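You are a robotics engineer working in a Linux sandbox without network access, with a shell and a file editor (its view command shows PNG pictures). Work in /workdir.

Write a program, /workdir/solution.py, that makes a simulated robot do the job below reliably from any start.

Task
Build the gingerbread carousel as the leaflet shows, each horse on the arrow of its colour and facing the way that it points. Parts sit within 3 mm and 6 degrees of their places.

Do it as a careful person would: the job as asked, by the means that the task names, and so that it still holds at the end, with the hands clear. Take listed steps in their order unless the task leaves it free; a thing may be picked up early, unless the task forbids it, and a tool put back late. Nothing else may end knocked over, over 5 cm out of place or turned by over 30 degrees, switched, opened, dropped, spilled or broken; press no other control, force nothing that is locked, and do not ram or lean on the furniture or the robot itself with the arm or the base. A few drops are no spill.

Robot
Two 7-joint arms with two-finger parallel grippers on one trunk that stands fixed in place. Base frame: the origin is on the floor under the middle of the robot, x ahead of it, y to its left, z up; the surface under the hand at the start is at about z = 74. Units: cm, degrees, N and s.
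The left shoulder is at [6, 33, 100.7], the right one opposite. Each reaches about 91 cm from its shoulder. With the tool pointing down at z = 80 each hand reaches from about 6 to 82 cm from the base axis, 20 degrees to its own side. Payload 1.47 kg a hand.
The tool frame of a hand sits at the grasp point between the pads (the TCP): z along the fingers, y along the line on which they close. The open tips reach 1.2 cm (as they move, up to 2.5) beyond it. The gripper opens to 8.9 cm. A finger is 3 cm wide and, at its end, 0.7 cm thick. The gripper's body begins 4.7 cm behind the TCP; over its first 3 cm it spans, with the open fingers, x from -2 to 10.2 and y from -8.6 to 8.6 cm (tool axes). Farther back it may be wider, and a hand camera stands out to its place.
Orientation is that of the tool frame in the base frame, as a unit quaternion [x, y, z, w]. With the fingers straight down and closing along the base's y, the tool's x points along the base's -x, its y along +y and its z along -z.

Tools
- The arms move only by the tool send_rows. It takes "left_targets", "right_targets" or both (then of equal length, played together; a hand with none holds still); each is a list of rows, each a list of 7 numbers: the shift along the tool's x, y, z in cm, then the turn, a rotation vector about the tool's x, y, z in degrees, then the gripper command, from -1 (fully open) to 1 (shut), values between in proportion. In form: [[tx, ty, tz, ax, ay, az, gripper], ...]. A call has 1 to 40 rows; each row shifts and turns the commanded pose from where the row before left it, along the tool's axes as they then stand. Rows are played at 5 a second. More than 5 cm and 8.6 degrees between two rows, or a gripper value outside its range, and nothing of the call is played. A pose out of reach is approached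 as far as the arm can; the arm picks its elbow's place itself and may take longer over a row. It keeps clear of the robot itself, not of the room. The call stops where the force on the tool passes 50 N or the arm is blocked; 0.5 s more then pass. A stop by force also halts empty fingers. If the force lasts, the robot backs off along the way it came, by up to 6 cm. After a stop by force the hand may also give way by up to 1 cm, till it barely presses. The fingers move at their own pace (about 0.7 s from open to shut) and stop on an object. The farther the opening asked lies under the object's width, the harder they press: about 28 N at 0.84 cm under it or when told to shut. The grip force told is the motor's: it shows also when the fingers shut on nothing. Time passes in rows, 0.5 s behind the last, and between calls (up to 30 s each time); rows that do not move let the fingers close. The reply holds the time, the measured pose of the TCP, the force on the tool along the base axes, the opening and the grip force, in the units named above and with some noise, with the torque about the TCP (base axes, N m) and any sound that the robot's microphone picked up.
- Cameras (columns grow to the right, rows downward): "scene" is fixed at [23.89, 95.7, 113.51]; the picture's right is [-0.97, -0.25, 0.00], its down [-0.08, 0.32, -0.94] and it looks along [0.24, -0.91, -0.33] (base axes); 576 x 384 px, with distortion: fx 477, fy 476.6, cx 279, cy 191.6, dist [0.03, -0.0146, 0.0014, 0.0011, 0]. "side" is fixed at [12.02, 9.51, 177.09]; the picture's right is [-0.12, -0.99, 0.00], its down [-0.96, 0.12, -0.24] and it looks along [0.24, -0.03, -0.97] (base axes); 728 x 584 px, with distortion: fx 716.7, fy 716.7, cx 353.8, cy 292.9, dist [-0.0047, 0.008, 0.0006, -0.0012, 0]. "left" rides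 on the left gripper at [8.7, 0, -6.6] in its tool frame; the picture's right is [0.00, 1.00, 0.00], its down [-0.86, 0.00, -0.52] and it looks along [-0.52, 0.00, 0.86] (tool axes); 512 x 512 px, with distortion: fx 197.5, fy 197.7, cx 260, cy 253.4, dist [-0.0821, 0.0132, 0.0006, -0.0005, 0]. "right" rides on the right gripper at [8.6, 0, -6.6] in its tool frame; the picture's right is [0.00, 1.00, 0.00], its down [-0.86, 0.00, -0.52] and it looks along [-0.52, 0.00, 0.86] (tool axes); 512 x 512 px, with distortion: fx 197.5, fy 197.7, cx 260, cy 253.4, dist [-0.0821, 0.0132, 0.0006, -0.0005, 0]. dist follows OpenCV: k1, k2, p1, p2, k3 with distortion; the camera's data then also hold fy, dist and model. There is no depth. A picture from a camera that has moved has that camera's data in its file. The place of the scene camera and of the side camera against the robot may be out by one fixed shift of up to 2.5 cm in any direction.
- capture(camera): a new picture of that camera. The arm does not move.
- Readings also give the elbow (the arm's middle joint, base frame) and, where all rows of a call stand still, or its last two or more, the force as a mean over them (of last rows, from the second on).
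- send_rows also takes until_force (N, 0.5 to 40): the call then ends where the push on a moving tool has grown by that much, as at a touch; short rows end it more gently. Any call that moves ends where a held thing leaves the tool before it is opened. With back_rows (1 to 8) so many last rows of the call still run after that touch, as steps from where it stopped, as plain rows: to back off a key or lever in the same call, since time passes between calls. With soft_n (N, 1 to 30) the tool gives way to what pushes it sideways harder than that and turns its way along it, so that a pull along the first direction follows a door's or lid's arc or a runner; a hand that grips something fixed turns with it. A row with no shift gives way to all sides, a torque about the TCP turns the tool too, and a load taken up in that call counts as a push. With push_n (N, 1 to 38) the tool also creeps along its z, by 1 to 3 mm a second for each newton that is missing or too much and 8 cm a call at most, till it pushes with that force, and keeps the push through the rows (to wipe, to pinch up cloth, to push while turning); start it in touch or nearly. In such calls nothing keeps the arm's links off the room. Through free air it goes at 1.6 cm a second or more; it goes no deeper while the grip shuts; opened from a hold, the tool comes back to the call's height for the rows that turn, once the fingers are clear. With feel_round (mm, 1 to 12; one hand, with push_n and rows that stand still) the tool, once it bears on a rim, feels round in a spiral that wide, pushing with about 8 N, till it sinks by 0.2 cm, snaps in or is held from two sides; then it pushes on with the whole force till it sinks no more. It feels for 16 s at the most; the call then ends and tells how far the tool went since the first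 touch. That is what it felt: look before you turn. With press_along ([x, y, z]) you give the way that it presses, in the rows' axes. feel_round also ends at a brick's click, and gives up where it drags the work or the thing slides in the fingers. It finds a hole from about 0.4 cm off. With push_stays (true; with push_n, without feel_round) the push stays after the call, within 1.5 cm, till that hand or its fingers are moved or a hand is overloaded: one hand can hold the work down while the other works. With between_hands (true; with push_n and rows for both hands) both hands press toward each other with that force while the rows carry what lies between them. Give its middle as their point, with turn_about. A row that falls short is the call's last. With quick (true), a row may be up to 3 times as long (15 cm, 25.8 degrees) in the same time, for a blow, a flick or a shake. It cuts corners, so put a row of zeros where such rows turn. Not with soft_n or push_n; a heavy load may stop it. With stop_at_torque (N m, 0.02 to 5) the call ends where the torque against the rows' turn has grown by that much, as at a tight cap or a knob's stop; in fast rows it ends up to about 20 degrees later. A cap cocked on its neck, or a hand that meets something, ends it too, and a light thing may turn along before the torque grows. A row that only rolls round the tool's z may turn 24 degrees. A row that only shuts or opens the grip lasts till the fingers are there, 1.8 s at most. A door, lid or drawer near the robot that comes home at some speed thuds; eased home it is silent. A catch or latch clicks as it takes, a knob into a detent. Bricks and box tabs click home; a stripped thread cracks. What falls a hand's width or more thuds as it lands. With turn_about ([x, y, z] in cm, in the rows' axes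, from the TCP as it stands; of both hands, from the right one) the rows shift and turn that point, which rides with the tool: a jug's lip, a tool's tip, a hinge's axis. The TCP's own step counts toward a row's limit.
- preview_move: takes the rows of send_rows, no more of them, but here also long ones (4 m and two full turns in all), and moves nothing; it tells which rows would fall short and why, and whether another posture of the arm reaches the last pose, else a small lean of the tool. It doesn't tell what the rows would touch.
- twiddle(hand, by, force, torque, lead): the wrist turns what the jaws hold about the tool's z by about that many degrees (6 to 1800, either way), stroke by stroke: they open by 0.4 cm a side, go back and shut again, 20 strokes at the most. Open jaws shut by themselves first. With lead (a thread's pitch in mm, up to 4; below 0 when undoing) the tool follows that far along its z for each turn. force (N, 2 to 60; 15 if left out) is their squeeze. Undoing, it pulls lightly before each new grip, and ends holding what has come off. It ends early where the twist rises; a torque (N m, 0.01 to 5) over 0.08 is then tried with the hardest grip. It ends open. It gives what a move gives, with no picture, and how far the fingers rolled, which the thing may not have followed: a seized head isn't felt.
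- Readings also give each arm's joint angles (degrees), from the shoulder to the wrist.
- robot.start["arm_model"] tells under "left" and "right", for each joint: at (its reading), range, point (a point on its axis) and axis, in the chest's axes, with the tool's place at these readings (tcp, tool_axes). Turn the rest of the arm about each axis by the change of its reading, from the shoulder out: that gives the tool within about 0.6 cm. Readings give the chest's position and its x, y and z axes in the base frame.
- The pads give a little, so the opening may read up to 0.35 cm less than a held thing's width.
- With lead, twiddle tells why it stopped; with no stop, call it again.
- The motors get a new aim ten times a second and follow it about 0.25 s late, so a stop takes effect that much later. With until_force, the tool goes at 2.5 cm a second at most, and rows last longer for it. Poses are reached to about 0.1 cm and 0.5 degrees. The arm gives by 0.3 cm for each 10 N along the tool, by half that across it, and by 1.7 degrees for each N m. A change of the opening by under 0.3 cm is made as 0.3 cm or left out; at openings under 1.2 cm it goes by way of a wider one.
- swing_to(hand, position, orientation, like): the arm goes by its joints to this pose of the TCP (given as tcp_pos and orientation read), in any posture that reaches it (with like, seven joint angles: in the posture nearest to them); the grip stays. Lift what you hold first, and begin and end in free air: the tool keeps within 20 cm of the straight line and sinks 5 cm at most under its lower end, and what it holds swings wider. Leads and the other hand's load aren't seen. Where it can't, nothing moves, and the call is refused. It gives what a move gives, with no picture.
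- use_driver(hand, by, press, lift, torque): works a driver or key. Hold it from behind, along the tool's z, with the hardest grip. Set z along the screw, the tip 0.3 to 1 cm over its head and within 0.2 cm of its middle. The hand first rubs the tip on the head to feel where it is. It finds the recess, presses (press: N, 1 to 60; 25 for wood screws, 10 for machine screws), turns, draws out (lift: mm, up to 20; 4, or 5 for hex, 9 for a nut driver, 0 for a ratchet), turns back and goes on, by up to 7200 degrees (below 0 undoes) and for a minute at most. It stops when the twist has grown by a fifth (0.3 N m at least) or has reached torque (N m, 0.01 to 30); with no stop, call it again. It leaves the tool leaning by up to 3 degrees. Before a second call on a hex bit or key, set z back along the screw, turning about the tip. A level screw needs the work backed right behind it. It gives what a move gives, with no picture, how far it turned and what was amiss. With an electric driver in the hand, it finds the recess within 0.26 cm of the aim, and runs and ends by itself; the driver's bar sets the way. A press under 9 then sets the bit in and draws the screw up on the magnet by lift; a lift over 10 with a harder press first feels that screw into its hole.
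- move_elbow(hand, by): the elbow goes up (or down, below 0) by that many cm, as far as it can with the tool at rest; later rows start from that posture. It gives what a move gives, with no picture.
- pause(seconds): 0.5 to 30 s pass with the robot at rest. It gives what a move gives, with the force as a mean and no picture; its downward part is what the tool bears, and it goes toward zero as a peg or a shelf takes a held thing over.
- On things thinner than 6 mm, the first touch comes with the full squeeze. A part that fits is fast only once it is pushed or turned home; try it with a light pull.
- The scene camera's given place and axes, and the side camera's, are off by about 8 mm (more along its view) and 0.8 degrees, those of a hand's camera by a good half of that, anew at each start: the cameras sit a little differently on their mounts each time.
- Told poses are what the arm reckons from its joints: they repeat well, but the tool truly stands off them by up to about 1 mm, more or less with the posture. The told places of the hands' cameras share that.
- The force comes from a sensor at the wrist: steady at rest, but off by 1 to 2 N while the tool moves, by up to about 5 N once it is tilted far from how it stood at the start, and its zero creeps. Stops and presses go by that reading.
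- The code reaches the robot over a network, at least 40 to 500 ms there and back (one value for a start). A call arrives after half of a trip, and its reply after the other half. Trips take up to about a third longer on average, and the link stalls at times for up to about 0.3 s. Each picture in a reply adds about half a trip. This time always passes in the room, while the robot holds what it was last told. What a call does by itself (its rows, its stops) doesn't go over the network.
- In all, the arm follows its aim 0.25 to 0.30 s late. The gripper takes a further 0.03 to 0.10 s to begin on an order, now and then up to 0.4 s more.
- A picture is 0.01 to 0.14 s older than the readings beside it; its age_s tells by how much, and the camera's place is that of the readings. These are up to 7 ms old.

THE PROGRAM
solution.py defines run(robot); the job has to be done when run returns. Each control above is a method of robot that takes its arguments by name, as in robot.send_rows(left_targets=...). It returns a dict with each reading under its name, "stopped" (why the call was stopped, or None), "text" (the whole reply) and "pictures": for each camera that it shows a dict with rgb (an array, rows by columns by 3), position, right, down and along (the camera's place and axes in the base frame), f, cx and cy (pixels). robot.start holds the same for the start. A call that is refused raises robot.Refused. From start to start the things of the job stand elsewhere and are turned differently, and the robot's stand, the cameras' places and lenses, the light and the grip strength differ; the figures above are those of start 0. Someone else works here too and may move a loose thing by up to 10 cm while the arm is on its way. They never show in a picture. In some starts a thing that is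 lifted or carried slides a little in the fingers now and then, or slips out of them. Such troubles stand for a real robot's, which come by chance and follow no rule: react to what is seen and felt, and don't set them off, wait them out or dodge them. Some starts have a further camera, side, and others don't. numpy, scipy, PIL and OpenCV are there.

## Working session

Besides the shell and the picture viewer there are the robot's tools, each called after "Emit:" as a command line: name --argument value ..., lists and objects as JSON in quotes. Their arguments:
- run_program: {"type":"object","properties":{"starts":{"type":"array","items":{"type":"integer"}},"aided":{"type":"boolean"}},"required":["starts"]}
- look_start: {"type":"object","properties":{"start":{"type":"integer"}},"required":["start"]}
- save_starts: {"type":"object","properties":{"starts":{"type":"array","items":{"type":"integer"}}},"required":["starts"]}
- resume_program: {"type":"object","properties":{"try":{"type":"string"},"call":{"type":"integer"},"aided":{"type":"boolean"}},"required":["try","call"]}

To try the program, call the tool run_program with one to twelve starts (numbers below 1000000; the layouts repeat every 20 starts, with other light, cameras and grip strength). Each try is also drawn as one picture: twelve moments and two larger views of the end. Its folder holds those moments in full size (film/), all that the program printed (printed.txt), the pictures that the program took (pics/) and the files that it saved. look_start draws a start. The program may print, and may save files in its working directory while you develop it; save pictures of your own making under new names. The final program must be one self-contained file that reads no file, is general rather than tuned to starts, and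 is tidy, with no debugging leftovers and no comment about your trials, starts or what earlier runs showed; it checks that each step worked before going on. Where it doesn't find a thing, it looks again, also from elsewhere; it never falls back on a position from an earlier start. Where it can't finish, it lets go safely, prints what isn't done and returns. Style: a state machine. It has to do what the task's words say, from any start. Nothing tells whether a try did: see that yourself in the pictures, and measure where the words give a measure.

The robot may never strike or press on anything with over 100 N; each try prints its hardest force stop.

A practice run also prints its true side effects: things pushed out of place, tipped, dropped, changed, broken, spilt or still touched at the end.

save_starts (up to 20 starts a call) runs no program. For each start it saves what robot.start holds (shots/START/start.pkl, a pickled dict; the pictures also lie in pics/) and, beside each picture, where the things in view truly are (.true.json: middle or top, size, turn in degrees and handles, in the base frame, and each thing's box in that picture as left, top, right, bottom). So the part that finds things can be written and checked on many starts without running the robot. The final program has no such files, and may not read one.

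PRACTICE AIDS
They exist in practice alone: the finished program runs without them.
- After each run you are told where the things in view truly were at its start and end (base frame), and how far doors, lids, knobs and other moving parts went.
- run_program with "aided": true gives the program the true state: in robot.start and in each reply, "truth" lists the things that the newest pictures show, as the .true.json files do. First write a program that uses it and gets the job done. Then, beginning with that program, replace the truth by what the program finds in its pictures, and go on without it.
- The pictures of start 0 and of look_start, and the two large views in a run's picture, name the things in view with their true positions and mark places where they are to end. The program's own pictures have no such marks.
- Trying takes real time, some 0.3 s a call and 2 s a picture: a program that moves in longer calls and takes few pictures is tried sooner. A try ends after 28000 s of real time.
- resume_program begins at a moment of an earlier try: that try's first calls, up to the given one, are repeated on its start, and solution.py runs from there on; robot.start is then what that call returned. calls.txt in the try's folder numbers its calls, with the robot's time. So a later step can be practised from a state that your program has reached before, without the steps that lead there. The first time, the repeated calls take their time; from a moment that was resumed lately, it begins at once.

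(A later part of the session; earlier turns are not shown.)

```bash
cd /workdir; ls; wc -l src/*.py; cat src/a_head.py
```

```text
a.txt
b.txt
ba0.py
ba1.py
cal0.pkl
cal1.pkl
cal8.pkl
dev.py
devrun.py
e1.py
e2.py
e3.py
e4.py
e5.py
e6.py
e7.py
e8.py
lib.py
pics
runs
shape.py
shots
solution.py
src
start0
t.py
util.py
v
xlib.py
  155 src/a_head.py
   90 src/b_models.py
  233 src/c_vision.py
  118 src/d_motion.py
  415 src/e_job.py
 1011 total
"""Builds the gingerbread carousel.

Each hand camera is first calibrated on the carousel's base. Every part is then found by its
colours, measured by fitting a solid model to the edges in the pictures, gripped lightly, measured
again in the fingers and lowered into its seat under a force guard. Units: cm, degrees, N.
"""
import cv2
import numpy as np
from scipy.ndimage import gaussian_filter1d, map_coordinates
from scipy.optimize import least_squares
from scipy.spatial import ConvexHull
from scipy.spatial.transform import Rotation


# ---------------------------------------------------------------------------------- geometry

def pose(place=(0, 0, 0), rotation=None):
    """A 4 x 4 rigid transform."""
    T = np.eye(4)
    T[:3, 3] = place
    if rotation is not None:
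        T[:3, :3] = rotation.as_matrix()
    return T


def turn(axes, *angles):
    return pose(rotation=Rotation.from_euler(axes, angles if len(angles) > 1 else angles[0], degrees=True))


def upright(place, yaw=0.0):
    return pose(place) @ turn('z', yaw)


def pointing_down(place, yaw, pitch=0.0, roll=0.0):
    """A tool pose with the fingers down and the camera's side toward yaw."""
    return upright(place, yaw) @ turn('XYX', 180, -pitch, roll)


def step(six):
    """The transform of a shift (cm) and a rotation vector (degrees)."""
    return pose(six[:3], Rotation.from_rotvec(six[3:], degrees=True))


def unstep(T):
    return np.r_[T[:3, 3], Rotation.from_matrix(T[:3, :3]).as_rotvec(degrees=True)]


def inverse(T):
    return np.linalg.inv(T)


def apply(T, points):
    return np.asarray(points, float) @ T[:3, :3].T + T[:3, 3]


def shifted(T, by):
    return pose(by) @ T


def raised(T, by):
    return shifted(T, (0, 0, by))


def yaw_of(T):
    return np.degrees(np.arctan2(T[1, 0], T[0, 0]))


def tilt_of(T):
    return np.degrees(np.arccos(min(1.0, abs(T[2, 2]))))


def wrap(angle):
    return (angle + 180) % 360 - 180


def apart(A, B):
    """The level distance between two poses."""
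    return np.linalg.norm(A[:2, 3] - B[:2, 3])


def unit(vectors):
    return vectors / np.linalg.norm(vectors, axis=-1, keepdims=True)


def lattice(*axes):
    return np.stack(np.meshgrid(*axes, indexing='ij'), -1).reshape(-1, len(axes))


def span(reach, pitch):
    count = int(round(reach / pitch))
    return np.arange(-count, count + 1) * pitch


class Solid:
    """A convex piece of a model. Its colour may be None (any); a mute piece only hides others."""

    def __init__(self, colour, points, mute=False):
        hull = ConvexHull(points)
        facet, corner = np.nonzero(hull.neighbors > np.arange(len(hull.neighbors))[:, None])
        self.colour, self.mute = colour, mute
        self.points = hull.points[hull.vertices]
        self.centre = self.points.mean(0)
        self.radius = np.linalg.norm(self.points - self.centre, axis=1).max()
        self.facets = hull.equations
        self.planes = np.unique(hull.equations.round(6), axis=0)
        self.sides = np.c_[facet, hull.neighbors[facet, corner]]
        self.ends = hull.points[hull.simplices[facet[:, None], (corner[:, None] + [1, 2]) % 3]]

    def outline(self, eye, spacing):
        """Points along the silhouette seen from eye, and the outward directions across the view."""
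        facing = self.facets[:, :3] @ eye + self.facets[:, 3] > 0
        ends = self.ends[facing[self.sides[:, 0]] != facing[self.sides[:, 1]]]
        if not len(ends):
            return np.zeros((0, 3)), np.zeros((0, 3))
        across = np.cross(ends[:, 1] - ends[:, 0], unit(ends.mean(1) - eye))
        lengths = np.linalg.norm(across, axis=1)
        total = np.cumsum(lengths)
        marks = np.arange(spacing / 2, total[-1], spacing)
        which = np.searchsorted(total, marks)
        share = ((total[which] - marks) / lengths[which])[:, None]
        points = ends[which, 0] * share + ends[which, 1] * (1 - share)
        outward = unit(across[which])
        return points, outward * np.sign(np.sum(outward * (points - self.centre), 1))[:, None]

    def ranges(self, eye, rays):
        """How far each ray from eye runs till it meets the piece (inf if it misses)."""
        ranges = np.full(len(rays), np.inf)
        near = np.linalg.norm(np.cross(rays, self.centre - eye), axis=1) < self.radius
        slope = rays[near] @ self.planes[:, :3].T + 1e-12
        crossing = -(self.planes[:, :3] @ eye + self.planes[:, 3]) / slope
        enter = np.where(slope < 0, crossing, 0).max(1, initial=0)
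        leave = np.where(slope > 0, crossing, np.inf).min(1)
        ranges[near] = np.where(enter < leave, enter, np.inf)
        return ranges


def lathe(profile, at=(0, 0), sides=32):
    """The corners of a body of revolution with the given (radius, height) profile."""
    angles = (np.arange(sides) + 0.5) * 2 * np.pi / sides
    return [(at[0] + r * np.cos(a), at[1] + r * np.sin(a), z) for r, z in profile for a in angles]


def disc(radius, low, high, at=(0, 0), sides=32):
    return lathe([(radius, low), (radius, high)], at, sides)


def slab(outline, thickness):
    """The corners of an upright plate with the given (x, z) outline."""
    return [(x, y, z) for x, z in outline for y in (-thickness / 2, thickness / 2)]


def box(xs, ys, zs):
    return lattice(xs, ys, zs)
```

```bash
cd /workdir; cat src/b_models.py
```

```text
# ---------------------------------------------------------------------------- the kit's parts

ARROW_COLOURS = ('yellow', 'purple', 'pink', 'blue', 'green')
HOLES = [turn('z', 72 * k) @ pose((7.8, 0, 0)) for k in range(5)]
SLOTS = [turn('z', 72 * k + 36) @ upright((6.4, 0, 0), 90) for k in range(5)]


def base_model(colours):
    """The base, with its origin in the middle of its top."""
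    model = [Solid('brown', disc(9.4, -1.5, 0), mute=True), Solid(None, disc(1.84, 0, 0.002))]
    for hole, slot, colour in zip(HOLES, SLOTS, colours):
        head = [(x, y, z) for x, y in ((1.8, -1.5), (1.8, 1.5), (3.22, 0)) for z in (0, 0.066)]
        model += [Solid('dark', disc(0.52, 0, 0.002, hole[:2, 3], 16)),
                  Solid(colour, apply(slot, box((-1.92, 1.8), (-1.11, 1.11), (0, 0.066)))),
                  Solid(colour, apply(slot, head)),
                  Solid('dark', apply(slot, box((-1.53, 1.53), (-0.43, 0.43), (0.066, 0.068))))]
    return model


def horse_model(colour):
    """A horse that faces +x, with its origin under the middle of its foot."""
    dough = [
        [(-1.3, 0), (1.3, 0), (1.48, 0.2), (1.48, 1.83), (-1.48, 1.83), (-1.48, 0.2)],
        [(-1.47, 1.83), (-0.92, 1.83), (-0.72, 2.9), (-1.3, 2.5)],
        [(-1.3, 2.5), (-0.72, 2.9), (-1.78, 3.45)],
        [(0.7, 1.83), (1.22, 1.83), (1.22, 2.95), (0.7, 2.95)],
        [(1.82, 2.3), (2.18, 2.38), (1.95, 3.5), (1.55, 3.72), (1.55, 3.0)],
        [(-0.72, 2.9), (-0.2, 2.78), (1.6, 2.9), (1.58, 4.2), (-1.6, 4.1), (-1.78, 3.45)],
        [(-2.5, 2.87), (-2.35, 2.83), (-1.6, 3.75), (-1.6, 4.1), (-2.05, 4.22), (-2.5, 3.5)],
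        [(0.5, 4.1), (1.55, 4.1), (1.95, 5.4), (1.68, 5.9), (0.95, 5.0)],
        [(1.55, 4.55), (2.42, 4.12), (2.58, 4.45), (1.9, 5.5), (1.5, 5.2)]]
    icing = [[(-1.07, 4.28), (0.48, 4.28), (0.3, 3.38), (-0.4, 3.08), (-1.0, 3.38)],
             [(0.5, 4.45), (0.85, 4.38), (1.1, 5.0), (0.78, 5.32), (0.5, 4.8)],
             [(1.1, 5.0), (1.6, 5.4), (1.42, 5.7), (0.78, 5.32)]]
    return [Solid('brown', slab(part, 0.8)) for part in dough] + [Solid(colour, slab(part, 0.9)) for part in icing]


def star_model():
    """The star in the x-z plane, with its origin at the end of its pin."""
    corners = [((0.83 if k % 2 else 1.67) * np.sin(k * np.pi / 5), 3.6 + (0.83 if k % 2 else 1.67) * np.cos(k * np.pi / 5))
               for k in range(10)]
    rays = [[corners[k - 1], corners[k], corners[k + 1], (0, 3.6)] for k in range(0, 10, 2)]
    return [Solid('yellow', slab(ray, 0.8)) for ray in rays] + [Solid(None, disc(0.225, 0, 2.8, sides=12))]


def piping(start, end):
    """A line of white icing on the roof, between two (radius, angle) places."""
    a, b = (radius * np.array([np.cos(np.radians(angle)), np.sin(np.radians(angle))]) for radius, angle in (start, end))
    side = 0.1 * unit(b - a)[::-1] * [1, -1]
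    return Solid('white', [(*corner, z) for corner in (a - side, a + side, b - side, b + side) for z in (0.8, 0.94)])


def roof_model():
    """The roof, with its origin in the middle of its underside."""
    model = [Solid('brown', disc(9.65, 0, 0.8, sides=72)), Solid('brown', disc(2.05, 0.8, 2.4)), Solid(None, disc(0.72, 2.4, 2.402))]
    model += [Solid(None, disc(0.65, 0.8, 0.802, hole[:2, 3], 20)) for hole in HOLES]
    model += [piping((3.05, angle), (6.25, angle)) for angle in range(0, 360, 72)]
    return model + [piping((9.35, angle), (9.03, angle + half)) for angle in range(0, 360, 18) for half in (-9, 9)]


def column_model():
    model = [Solid('tan', lathe([(1.68, 0), (1.8, 0.15), (1.8, 2.55)]))]
    for ring in 2.68 + 1.53 * np.arange(5):
        model += [Solid('white', disc(1.91, ring - 0.125, ring + 0.125)), Solid('tan', disc(1.8, ring + 0.125, min(ring + 1.405, 9.6)))]
    return model + [Solid('tan', lathe([(0.55, 9.6), (0.55, 10.3), (0.3, 10.8)], sides=16))]


STICK = [Solid('candy', lathe([(0.4, 0), (0.49, 0.1), (0.49, 11.5), (0.4, 11.6)], sides=24))]
GUMDROP = [Solid('green', lathe([(1.11, 0), (1.11, 1.2), (0.87, 1.85), (0.4, 2.14), (0.05, 2.19)]))]
CONE = [Solid('tan', lathe([(2.6, 0), (2.6, 1.9), (2.41, 2.45), (0.7, 5.74)])), Solid('dark', disc(0.28, 5.74, 5.742, sides=12))]
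STAR, ROOF, COLUMN = star_model(), roof_model(), column_model()


def finger_reach(opening):
    """How far the fingertips lie beyond the TCP."""
    return float(np.interp(opening, [1, 4, 7, 8.9], [2.5, 2.3, 1.85, 1.2]))


def hand_model(opening):
    """The gripper and its camera in the tool frame."""
    tip, half = finger_reach(opening), opening / 2
    model = [box((-3, 3.4), (-5.8, 5.8), (-20, -5.2)), box((-6, -3), (-2, 2), (-14, -7.3))]
    for side in (-1, 1):
        link = [(half + 0.2, tip - 4), (half + 1.5, tip - 4), (5.8 + 0.32 * opening, tip - 6.5), (5.8, -5.5), (1.2, -5.5)]
        model += [box((-1.52, 1.52), (side * half, side * (half + 0.72)), (tip - 3.9, tip)),
                  box((-0.95, 0.95), (side * half, side * (half + 1.45)), (tip - 4.2, tip - 0.8)),
                  [(x, side * y, z) for x in (-1.35, 1.35) for y, z in link]]
    return [Solid('dark', points) for points in model]
```

```bash
cd /workdir; cat src/c_vision.py
```

```text
# ------------------------------------------------------------------------------------ vision

# Hue (middle, half width) and the least and greatest saturation of each colour.
COLOURS = {
    'brown': (21, 7, 0.60, 1.1), 'tan': (34, 6, 0.55, 0.9), 'yellow': (51, 13, 0.45, 1.1),
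    'green': (120, 35, 0.30, 1.1), 'blue': (210, 25, 0.30, 1.1), 'purple': (283, 26, 0.25, 1.1),
    'pink': (339, 20, 0.25, 0.68), 'red': (0, 12, 0.50, 1.1), 'white': (0, 360, -1, 0.30),
}


def ramp(values, width):
    return np.clip(0.5 + values / width, 0, 1)


class View:
    """One picture. mount is the camera's true pose against the one that the robot tells."""

    def __init__(self, picture, mount=np.eye(4), offset=(0, 0, 0)):
        axes = np.c_[picture['right'], picture['down'], picture['along']]
        self.told = pose(np.add(picture['position'], offset), Rotation.from_matrix(axes))
        self.pose = self.told @ mount
        self.focal = np.array([picture['f'], picture.get('fy', picture['f'])])
        self.middle = np.array([picture['cx'], picture['cy']])
        self.distortion = picture.get('dist', np.zeros(5))
        self.rgb = np.asarray(picture['rgb'], np.float32)
        self.masks, self.others, self.open_rows = {}, [], len(self.rgb)

    @property
    def eye(self):
        return self.pose[:3, 3]

    def project(self, points):
        local = (points - self.eye) @ self.pose[:3, :3]
        x, y = np.moveaxis(local[..., :2] / np.maximum(local[..., 2:], 1e-3), -1, 0)
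        k1, k2, p1, p2, k3 = self.distortion
        r = np.minimum(x * x + y * y, 5.0)
        gain = 1 + r * (k1 + r * (k2 + r * k3))
        bent = np.stack([x * gain + 2 * p1 * x * y + p2 * (r + 2 * x * x),
                         y * gain + 2 * p2 * x * y + p1 * (r + 2 * y * y)], -1)
        return bent * self.focal + self.middle

    def shows(self, pixels, margin=4):
        return np.all((pixels > margin) & (pixels < np.array(self.rgb.shape[1::-1]) - 1 - margin), -1)

    def mask(self, colour):
        """How well each pixel has the colour, from 0 to 1."""
        if colour not in self.masks:
            hsv = cv2.cvtColor(cv2.GaussianBlur(self.rgb, (0, 0), 0.6) / 255, cv2.COLOR_RGB2HSV)
            hue, saturation, value = np.moveaxis(hsv, -1, 0)
            if colour == 'dark':
                mask = ramp(0.27 - value, 0.2)
            elif colour == 'candy':
                mask = np.maximum(self.mask('red'), self.mask('white'))
            else:
                middle, half, least, most = COLOURS[colour]
                mask = (ramp(half - abs(wrap(hue - middle)), 0.5 * half) * ramp(saturation - least, 0.12)
                        * ramp(most - saturation, 0.12) * ramp(value - (0.25 if colour == 'white' else 0.08), 0.08))
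            self.masks[colour] = mask.astype(np.float32)
        return self.masks[colour]

    def match(self, colours, pixels):
        """How well pixels[i] (any shape) have colours[i]; 0.5 where the colour is None."""
        result = np.full(pixels.shape[:-1], 0.5)
        for colour in set(colours) - {None}:
            rows = colours == colour
            result[rows] = sample(self.mask(colour), pixels[rows])
        return result


def sample(image, pixels):
    return map_coordinates(image, [pixels[..., 1], pixels[..., 0]], order=1)


def first_hit(model, eye, rays):
    """For each ray, the index of the first piece of the model that it meets (-1: none), and how far."""
    ranges = np.array([piece.ranges(eye, rays) for piece in model] + [np.full(len(rays), 1e6)])
    index = ranges.argmin(0)
    return np.where(index == len(model), -1, index), ranges.min(0)


class Contour:
    """The edges of a model that a view should show, in the model's frame.

    others lists further (model, pose) pairs that may stand in the way.
    """

    def __init__(self, view, model, T, others=(), spacing=1.5):
        eye = apply(inverse(T), view.eye)
        self.view, self.pixel = view, np.linalg.norm(eye - model[0].centre) / view.focal[0]
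        lines = [(i, *piece.outline(eye, spacing * self.pixel)) for i, piece in enumerate(model) if not piece.mute]
        owner = np.concatenate([np.full(len(points), i) for i, points, _ in lines])
        points, outward = (np.vstack([line[k] for line in lines]) for k in (1, 2))
        colours = np.array([piece.colour for piece in model] + ['none'], object)
        depth = np.linalg.norm(points - eye, axis=1)
        inner, _ = first_hit(model, eye, unit(points - 0.7 * self.pixel * outward - eye))
        keep = (inner == owner) & view.shows(view.project(apply(T, points)))
        probes = unit(points + 0.7 * self.pixel * outward - eye)
        outer, outer_depth = first_hit(model, eye, probes)
        keep &= (colours[outer] != colours[owner]) & (outer_depth > depth - 1.0)
        for other, U in [*others, *view.others]:
            for side in (-2, 2):
                rays = unit(apply(inverse(U) @ T, points + side * self.pixel * outward) - apply(inverse(U), view.eye))
                keep &= first_hit(other, apply(inverse(U), view.eye), rays)[1] > depth - 0.3
        self.points, self.outward, self.colours = points[keep], outward[keep], colours[owner][keep]

    def contrast(self, poses, margin=1.5):
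        """For each pose, the sum over the edges of how much more of their colour lies inside than outside."""
        sides = self.points[:, None] + np.array([-1, 1])[:, None] * margin * self.pixel * self.outward[:, None]
        world = np.einsum('nsj,pij->nspi', sides, poses[:, :3, :3]) + poses[:, :3, 3]
        match = self.view.match(self.colours, self.view.project(world))
        return (match[:, 0] - match[:, 1]).sum(0)

    def seek(self, T, reach):
        """Finds the picture's edge near each point, within reach pixels along the normal."""
        view = self.view
        start = view.project(apply(T, self.points))
        tangent = np.cross(self.outward, unit(self.points - apply(inverse(T), view.eye)))
        along = unit(view.project(apply(T, self.points + 0.01 * tangent)) - start)
        self.normal = along[:, ::-1] * [1, -1]
        self.normal *= np.sign(np.sum(self.normal * (view.project(apply(T, self.points + 0.01 * self.outward)) - start), 1))[:, None]
        offsets = span(reach + 2, 0.25)
        line = start[:, None] + offsets[:, None] * self.normal[:, None]
        strip = line[:, :, None] + np.array([-0.8, 0, 0.8])[:, None] * along[:, None, None]
        rgb = np.stack([sample(view.rgb[..., c], strip) for c in range(3)], -1)
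        across = gaussian_filter1d(rgb.mean(2), 2.4, axis=1, order=1, mode='nearest') * 4
        sideways = gaussian_filter1d(rgb[:, :, 2] - rgb[:, :, 0], 2.4, axis=1, mode='nearest') / 1.6
        strength = np.linalg.norm(across, axis=2)
        match = view.match(self.colours, line)
        merit = (strength - np.linalg.norm(sideways, axis=2))[:, 6:-6]
        merit *= (0.3 + match[:, :-12]) * (1.3 - match[:, 12:]) * np.exp(-0.5 * (offsets[6:-6] / (reach + 0.5)) ** 2)
        before, peak, after = strength[:, 5:-7], strength[:, 6:-6], strength[:, 7:-5]
        merit *= (peak >= before) & (peak >= after)
        best = np.arange(len(merit)), merit.argmax(1)
        a, b, c = before[best], peak[best], after[best]
        offset = offsets[6:-6][best[1]] + 0.25 * np.clip((a - c) / (2 * (a - 2 * b + c) - 1e-9), -1, 1)
        self.found = start + offset[:, None] * self.normal
        self.weight = np.clip(merit[best] / 8, 0, 1) * (b > 3)

    def errors(self, T):
        return np.sum((self.view.project(apply(T, self.points)) - self.found) * self.normal, 1)


class Fit:
    """A pose of a model, refined till its edges lie on those of the views.

    slack says how far (cm, degrees) the truth may lie from the guess, along and about the axes of
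    pivot (the model's own if left out); 0 holds a freedom fixed. support is the share of the
    model's edges that were met.
    """
    NOISE = 0.6

    def __init__(self, views, model, guess, slack, others=(), pivot=None, reaches=(3, 2, 1.5)):
        pivot = guess if pivot is None else pivot
        slack, change, rest = np.asarray(slack, float), np.zeros(6), inverse(pivot) @ guess
        free = np.flatnonzero(slack)
        for reach in reaches:
            contours = [Contour(view, model, pivot @ step(change) @ rest, others) for view in views]
            for contour in contours:
                contour.seek(pivot @ step(change) @ rest, reach)
            weight = np.concatenate([contour.weight for contour in contours])

            def errors(six):
                return np.concatenate([contour.errors(pivot @ step(six) @ rest) for contour in contours])

            for scale in (reach / 2, reach / 3, reach / 4, reach / 4):
                error = errors(change)
                slope = np.array([errors(change + 0.01 * np.eye(6)[k]) - error for k in free]).T / 0.01
                trust = weight / (1 + (error / scale) ** 2) / self.NOISE ** 2
                self.information = slope.T @ (slope * trust[:, None]) + np.diag(slack[free] ** -2)
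                change[free] -= np.linalg.solve(self.information, slope.T @ (trust * error) + change[free] / slack[free] ** 2)
        self.pose, self.change, self.contours, self.count = pivot @ step(change) @ rest, change, contours, len(weight)
        self.support = float(np.sum(np.sqrt(weight) * (abs(errors(change)) < 0.8)) / max(self.count, 12))


def best_pose(views, model, guess, changes, others=(), pivot=None, margin=1.5):
    """Of the changes to guess, the one whose outline best parts the model's colours, and its score (1 at most)."""
    pivot = guess if pivot is None else pivot
    moves = np.tile(np.eye(4), (len(changes), 1, 1))
    moves[:, :3, :3], moves[:, :3, 3] = Rotation.from_rotvec(changes[:, 3:], degrees=True).as_matrix(), changes[:, :3]
    poses = pivot @ moves @ inverse(pivot) @ guess
    contours = [Contour(view, model, guess, others, spacing=2.5) for view in views]
    scores = sum(contour.contrast(poses, margin) for contour in contours)
    return poses[scores.argmax()], float(scores.max() / max(10, sum(len(contour.points) for contour in contours)))


def level_changes(reach, pitch, yaws=(0,)):
    return lattice(span(reach, pitch), span(reach, pitch), [0], [0], [0], yaws)


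GRID_X, GRID_Y = np.arange(12, 80, 0.4), np.arange(-70, 70, 0.4)


def likely_places(views, marks, height, spacing):
    """Places on the table, best first, where the views show a thing's marks.

    A mark is (colour, height over the thing's origin, radius of a ring, share of it in that colour).
    """
    total, seen = 0, 0
    for view in views:
        score, inside = 0, True
        for colour, z, radius, share in marks:
            pixels = view.project(lattice(GRID_X, GRID_Y, [height + z])).reshape(len(GRID_X), len(GRID_Y), 2)
            ring = abs(np.hypot(*np.meshgrid(*[span(radius + 0.8, 0.4)] * 2)) - radius) < 0.25 + 0.11 * radius
            score += np.minimum(cv2.filter2D(sample(view.mask(colour), pixels), -1, ring / ring.sum()) / share, 1.5)
            inside &= view.shows(pixels) & (pixels[..., 1] < view.open_rows)
        total, seen = total + inside * np.minimum(score / len(marks), 1.2), seen + inside
    score = cv2.GaussianBlur(total / (seen + 0.3), (0, 0), 0.7)
    places = []
    while score.max() > 0.25 and len(places) < 14:
        i, j = np.unravel_index(score.argmax(), score.shape)
        places.append(np.array([GRID_X[i], GRID_Y[j], height]))
        score[np.hypot(GRID_X[:, None] - GRID_X[i], GRID_Y - GRID_Y[j]) < spacing] = 0
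    return places


def calibrate(views, base):
    """The camera's mount and the base's pose that explain where each view sees the base.

    Each view comes with the base's pose as fitted in that view alone.
    """
    def errors(x):
        mount, T = step(x[:6]), upright(x[6:9], x[9])
        rows = [x[:6] / [0.5, 0.5, 0.5, 0.5, 0.5, 0.5]]
        for view, fit in views:
            seen = view.told @ mount @ inverse(view.pose) @ fit.pose
            spread = np.linalg.inv(fit.information) + np.diag([0.03] * 3 + [0.06] * 3) ** 2
            rows.append(np.linalg.solve(np.linalg.cholesky(spread), unstep(inverse(seen) @ T)))
        return np.concatenate(rows)

    result = least_squares(errors, np.r_[np.zeros(6), base[:3, 3], yaw_of(base)], loss='soft_l1', f_scale=2.0)
    return step(result.x[:6]), upright(result.x[6:9], result.x[9]), np.sqrt(np.mean(result.fun[6:] ** 2))
```

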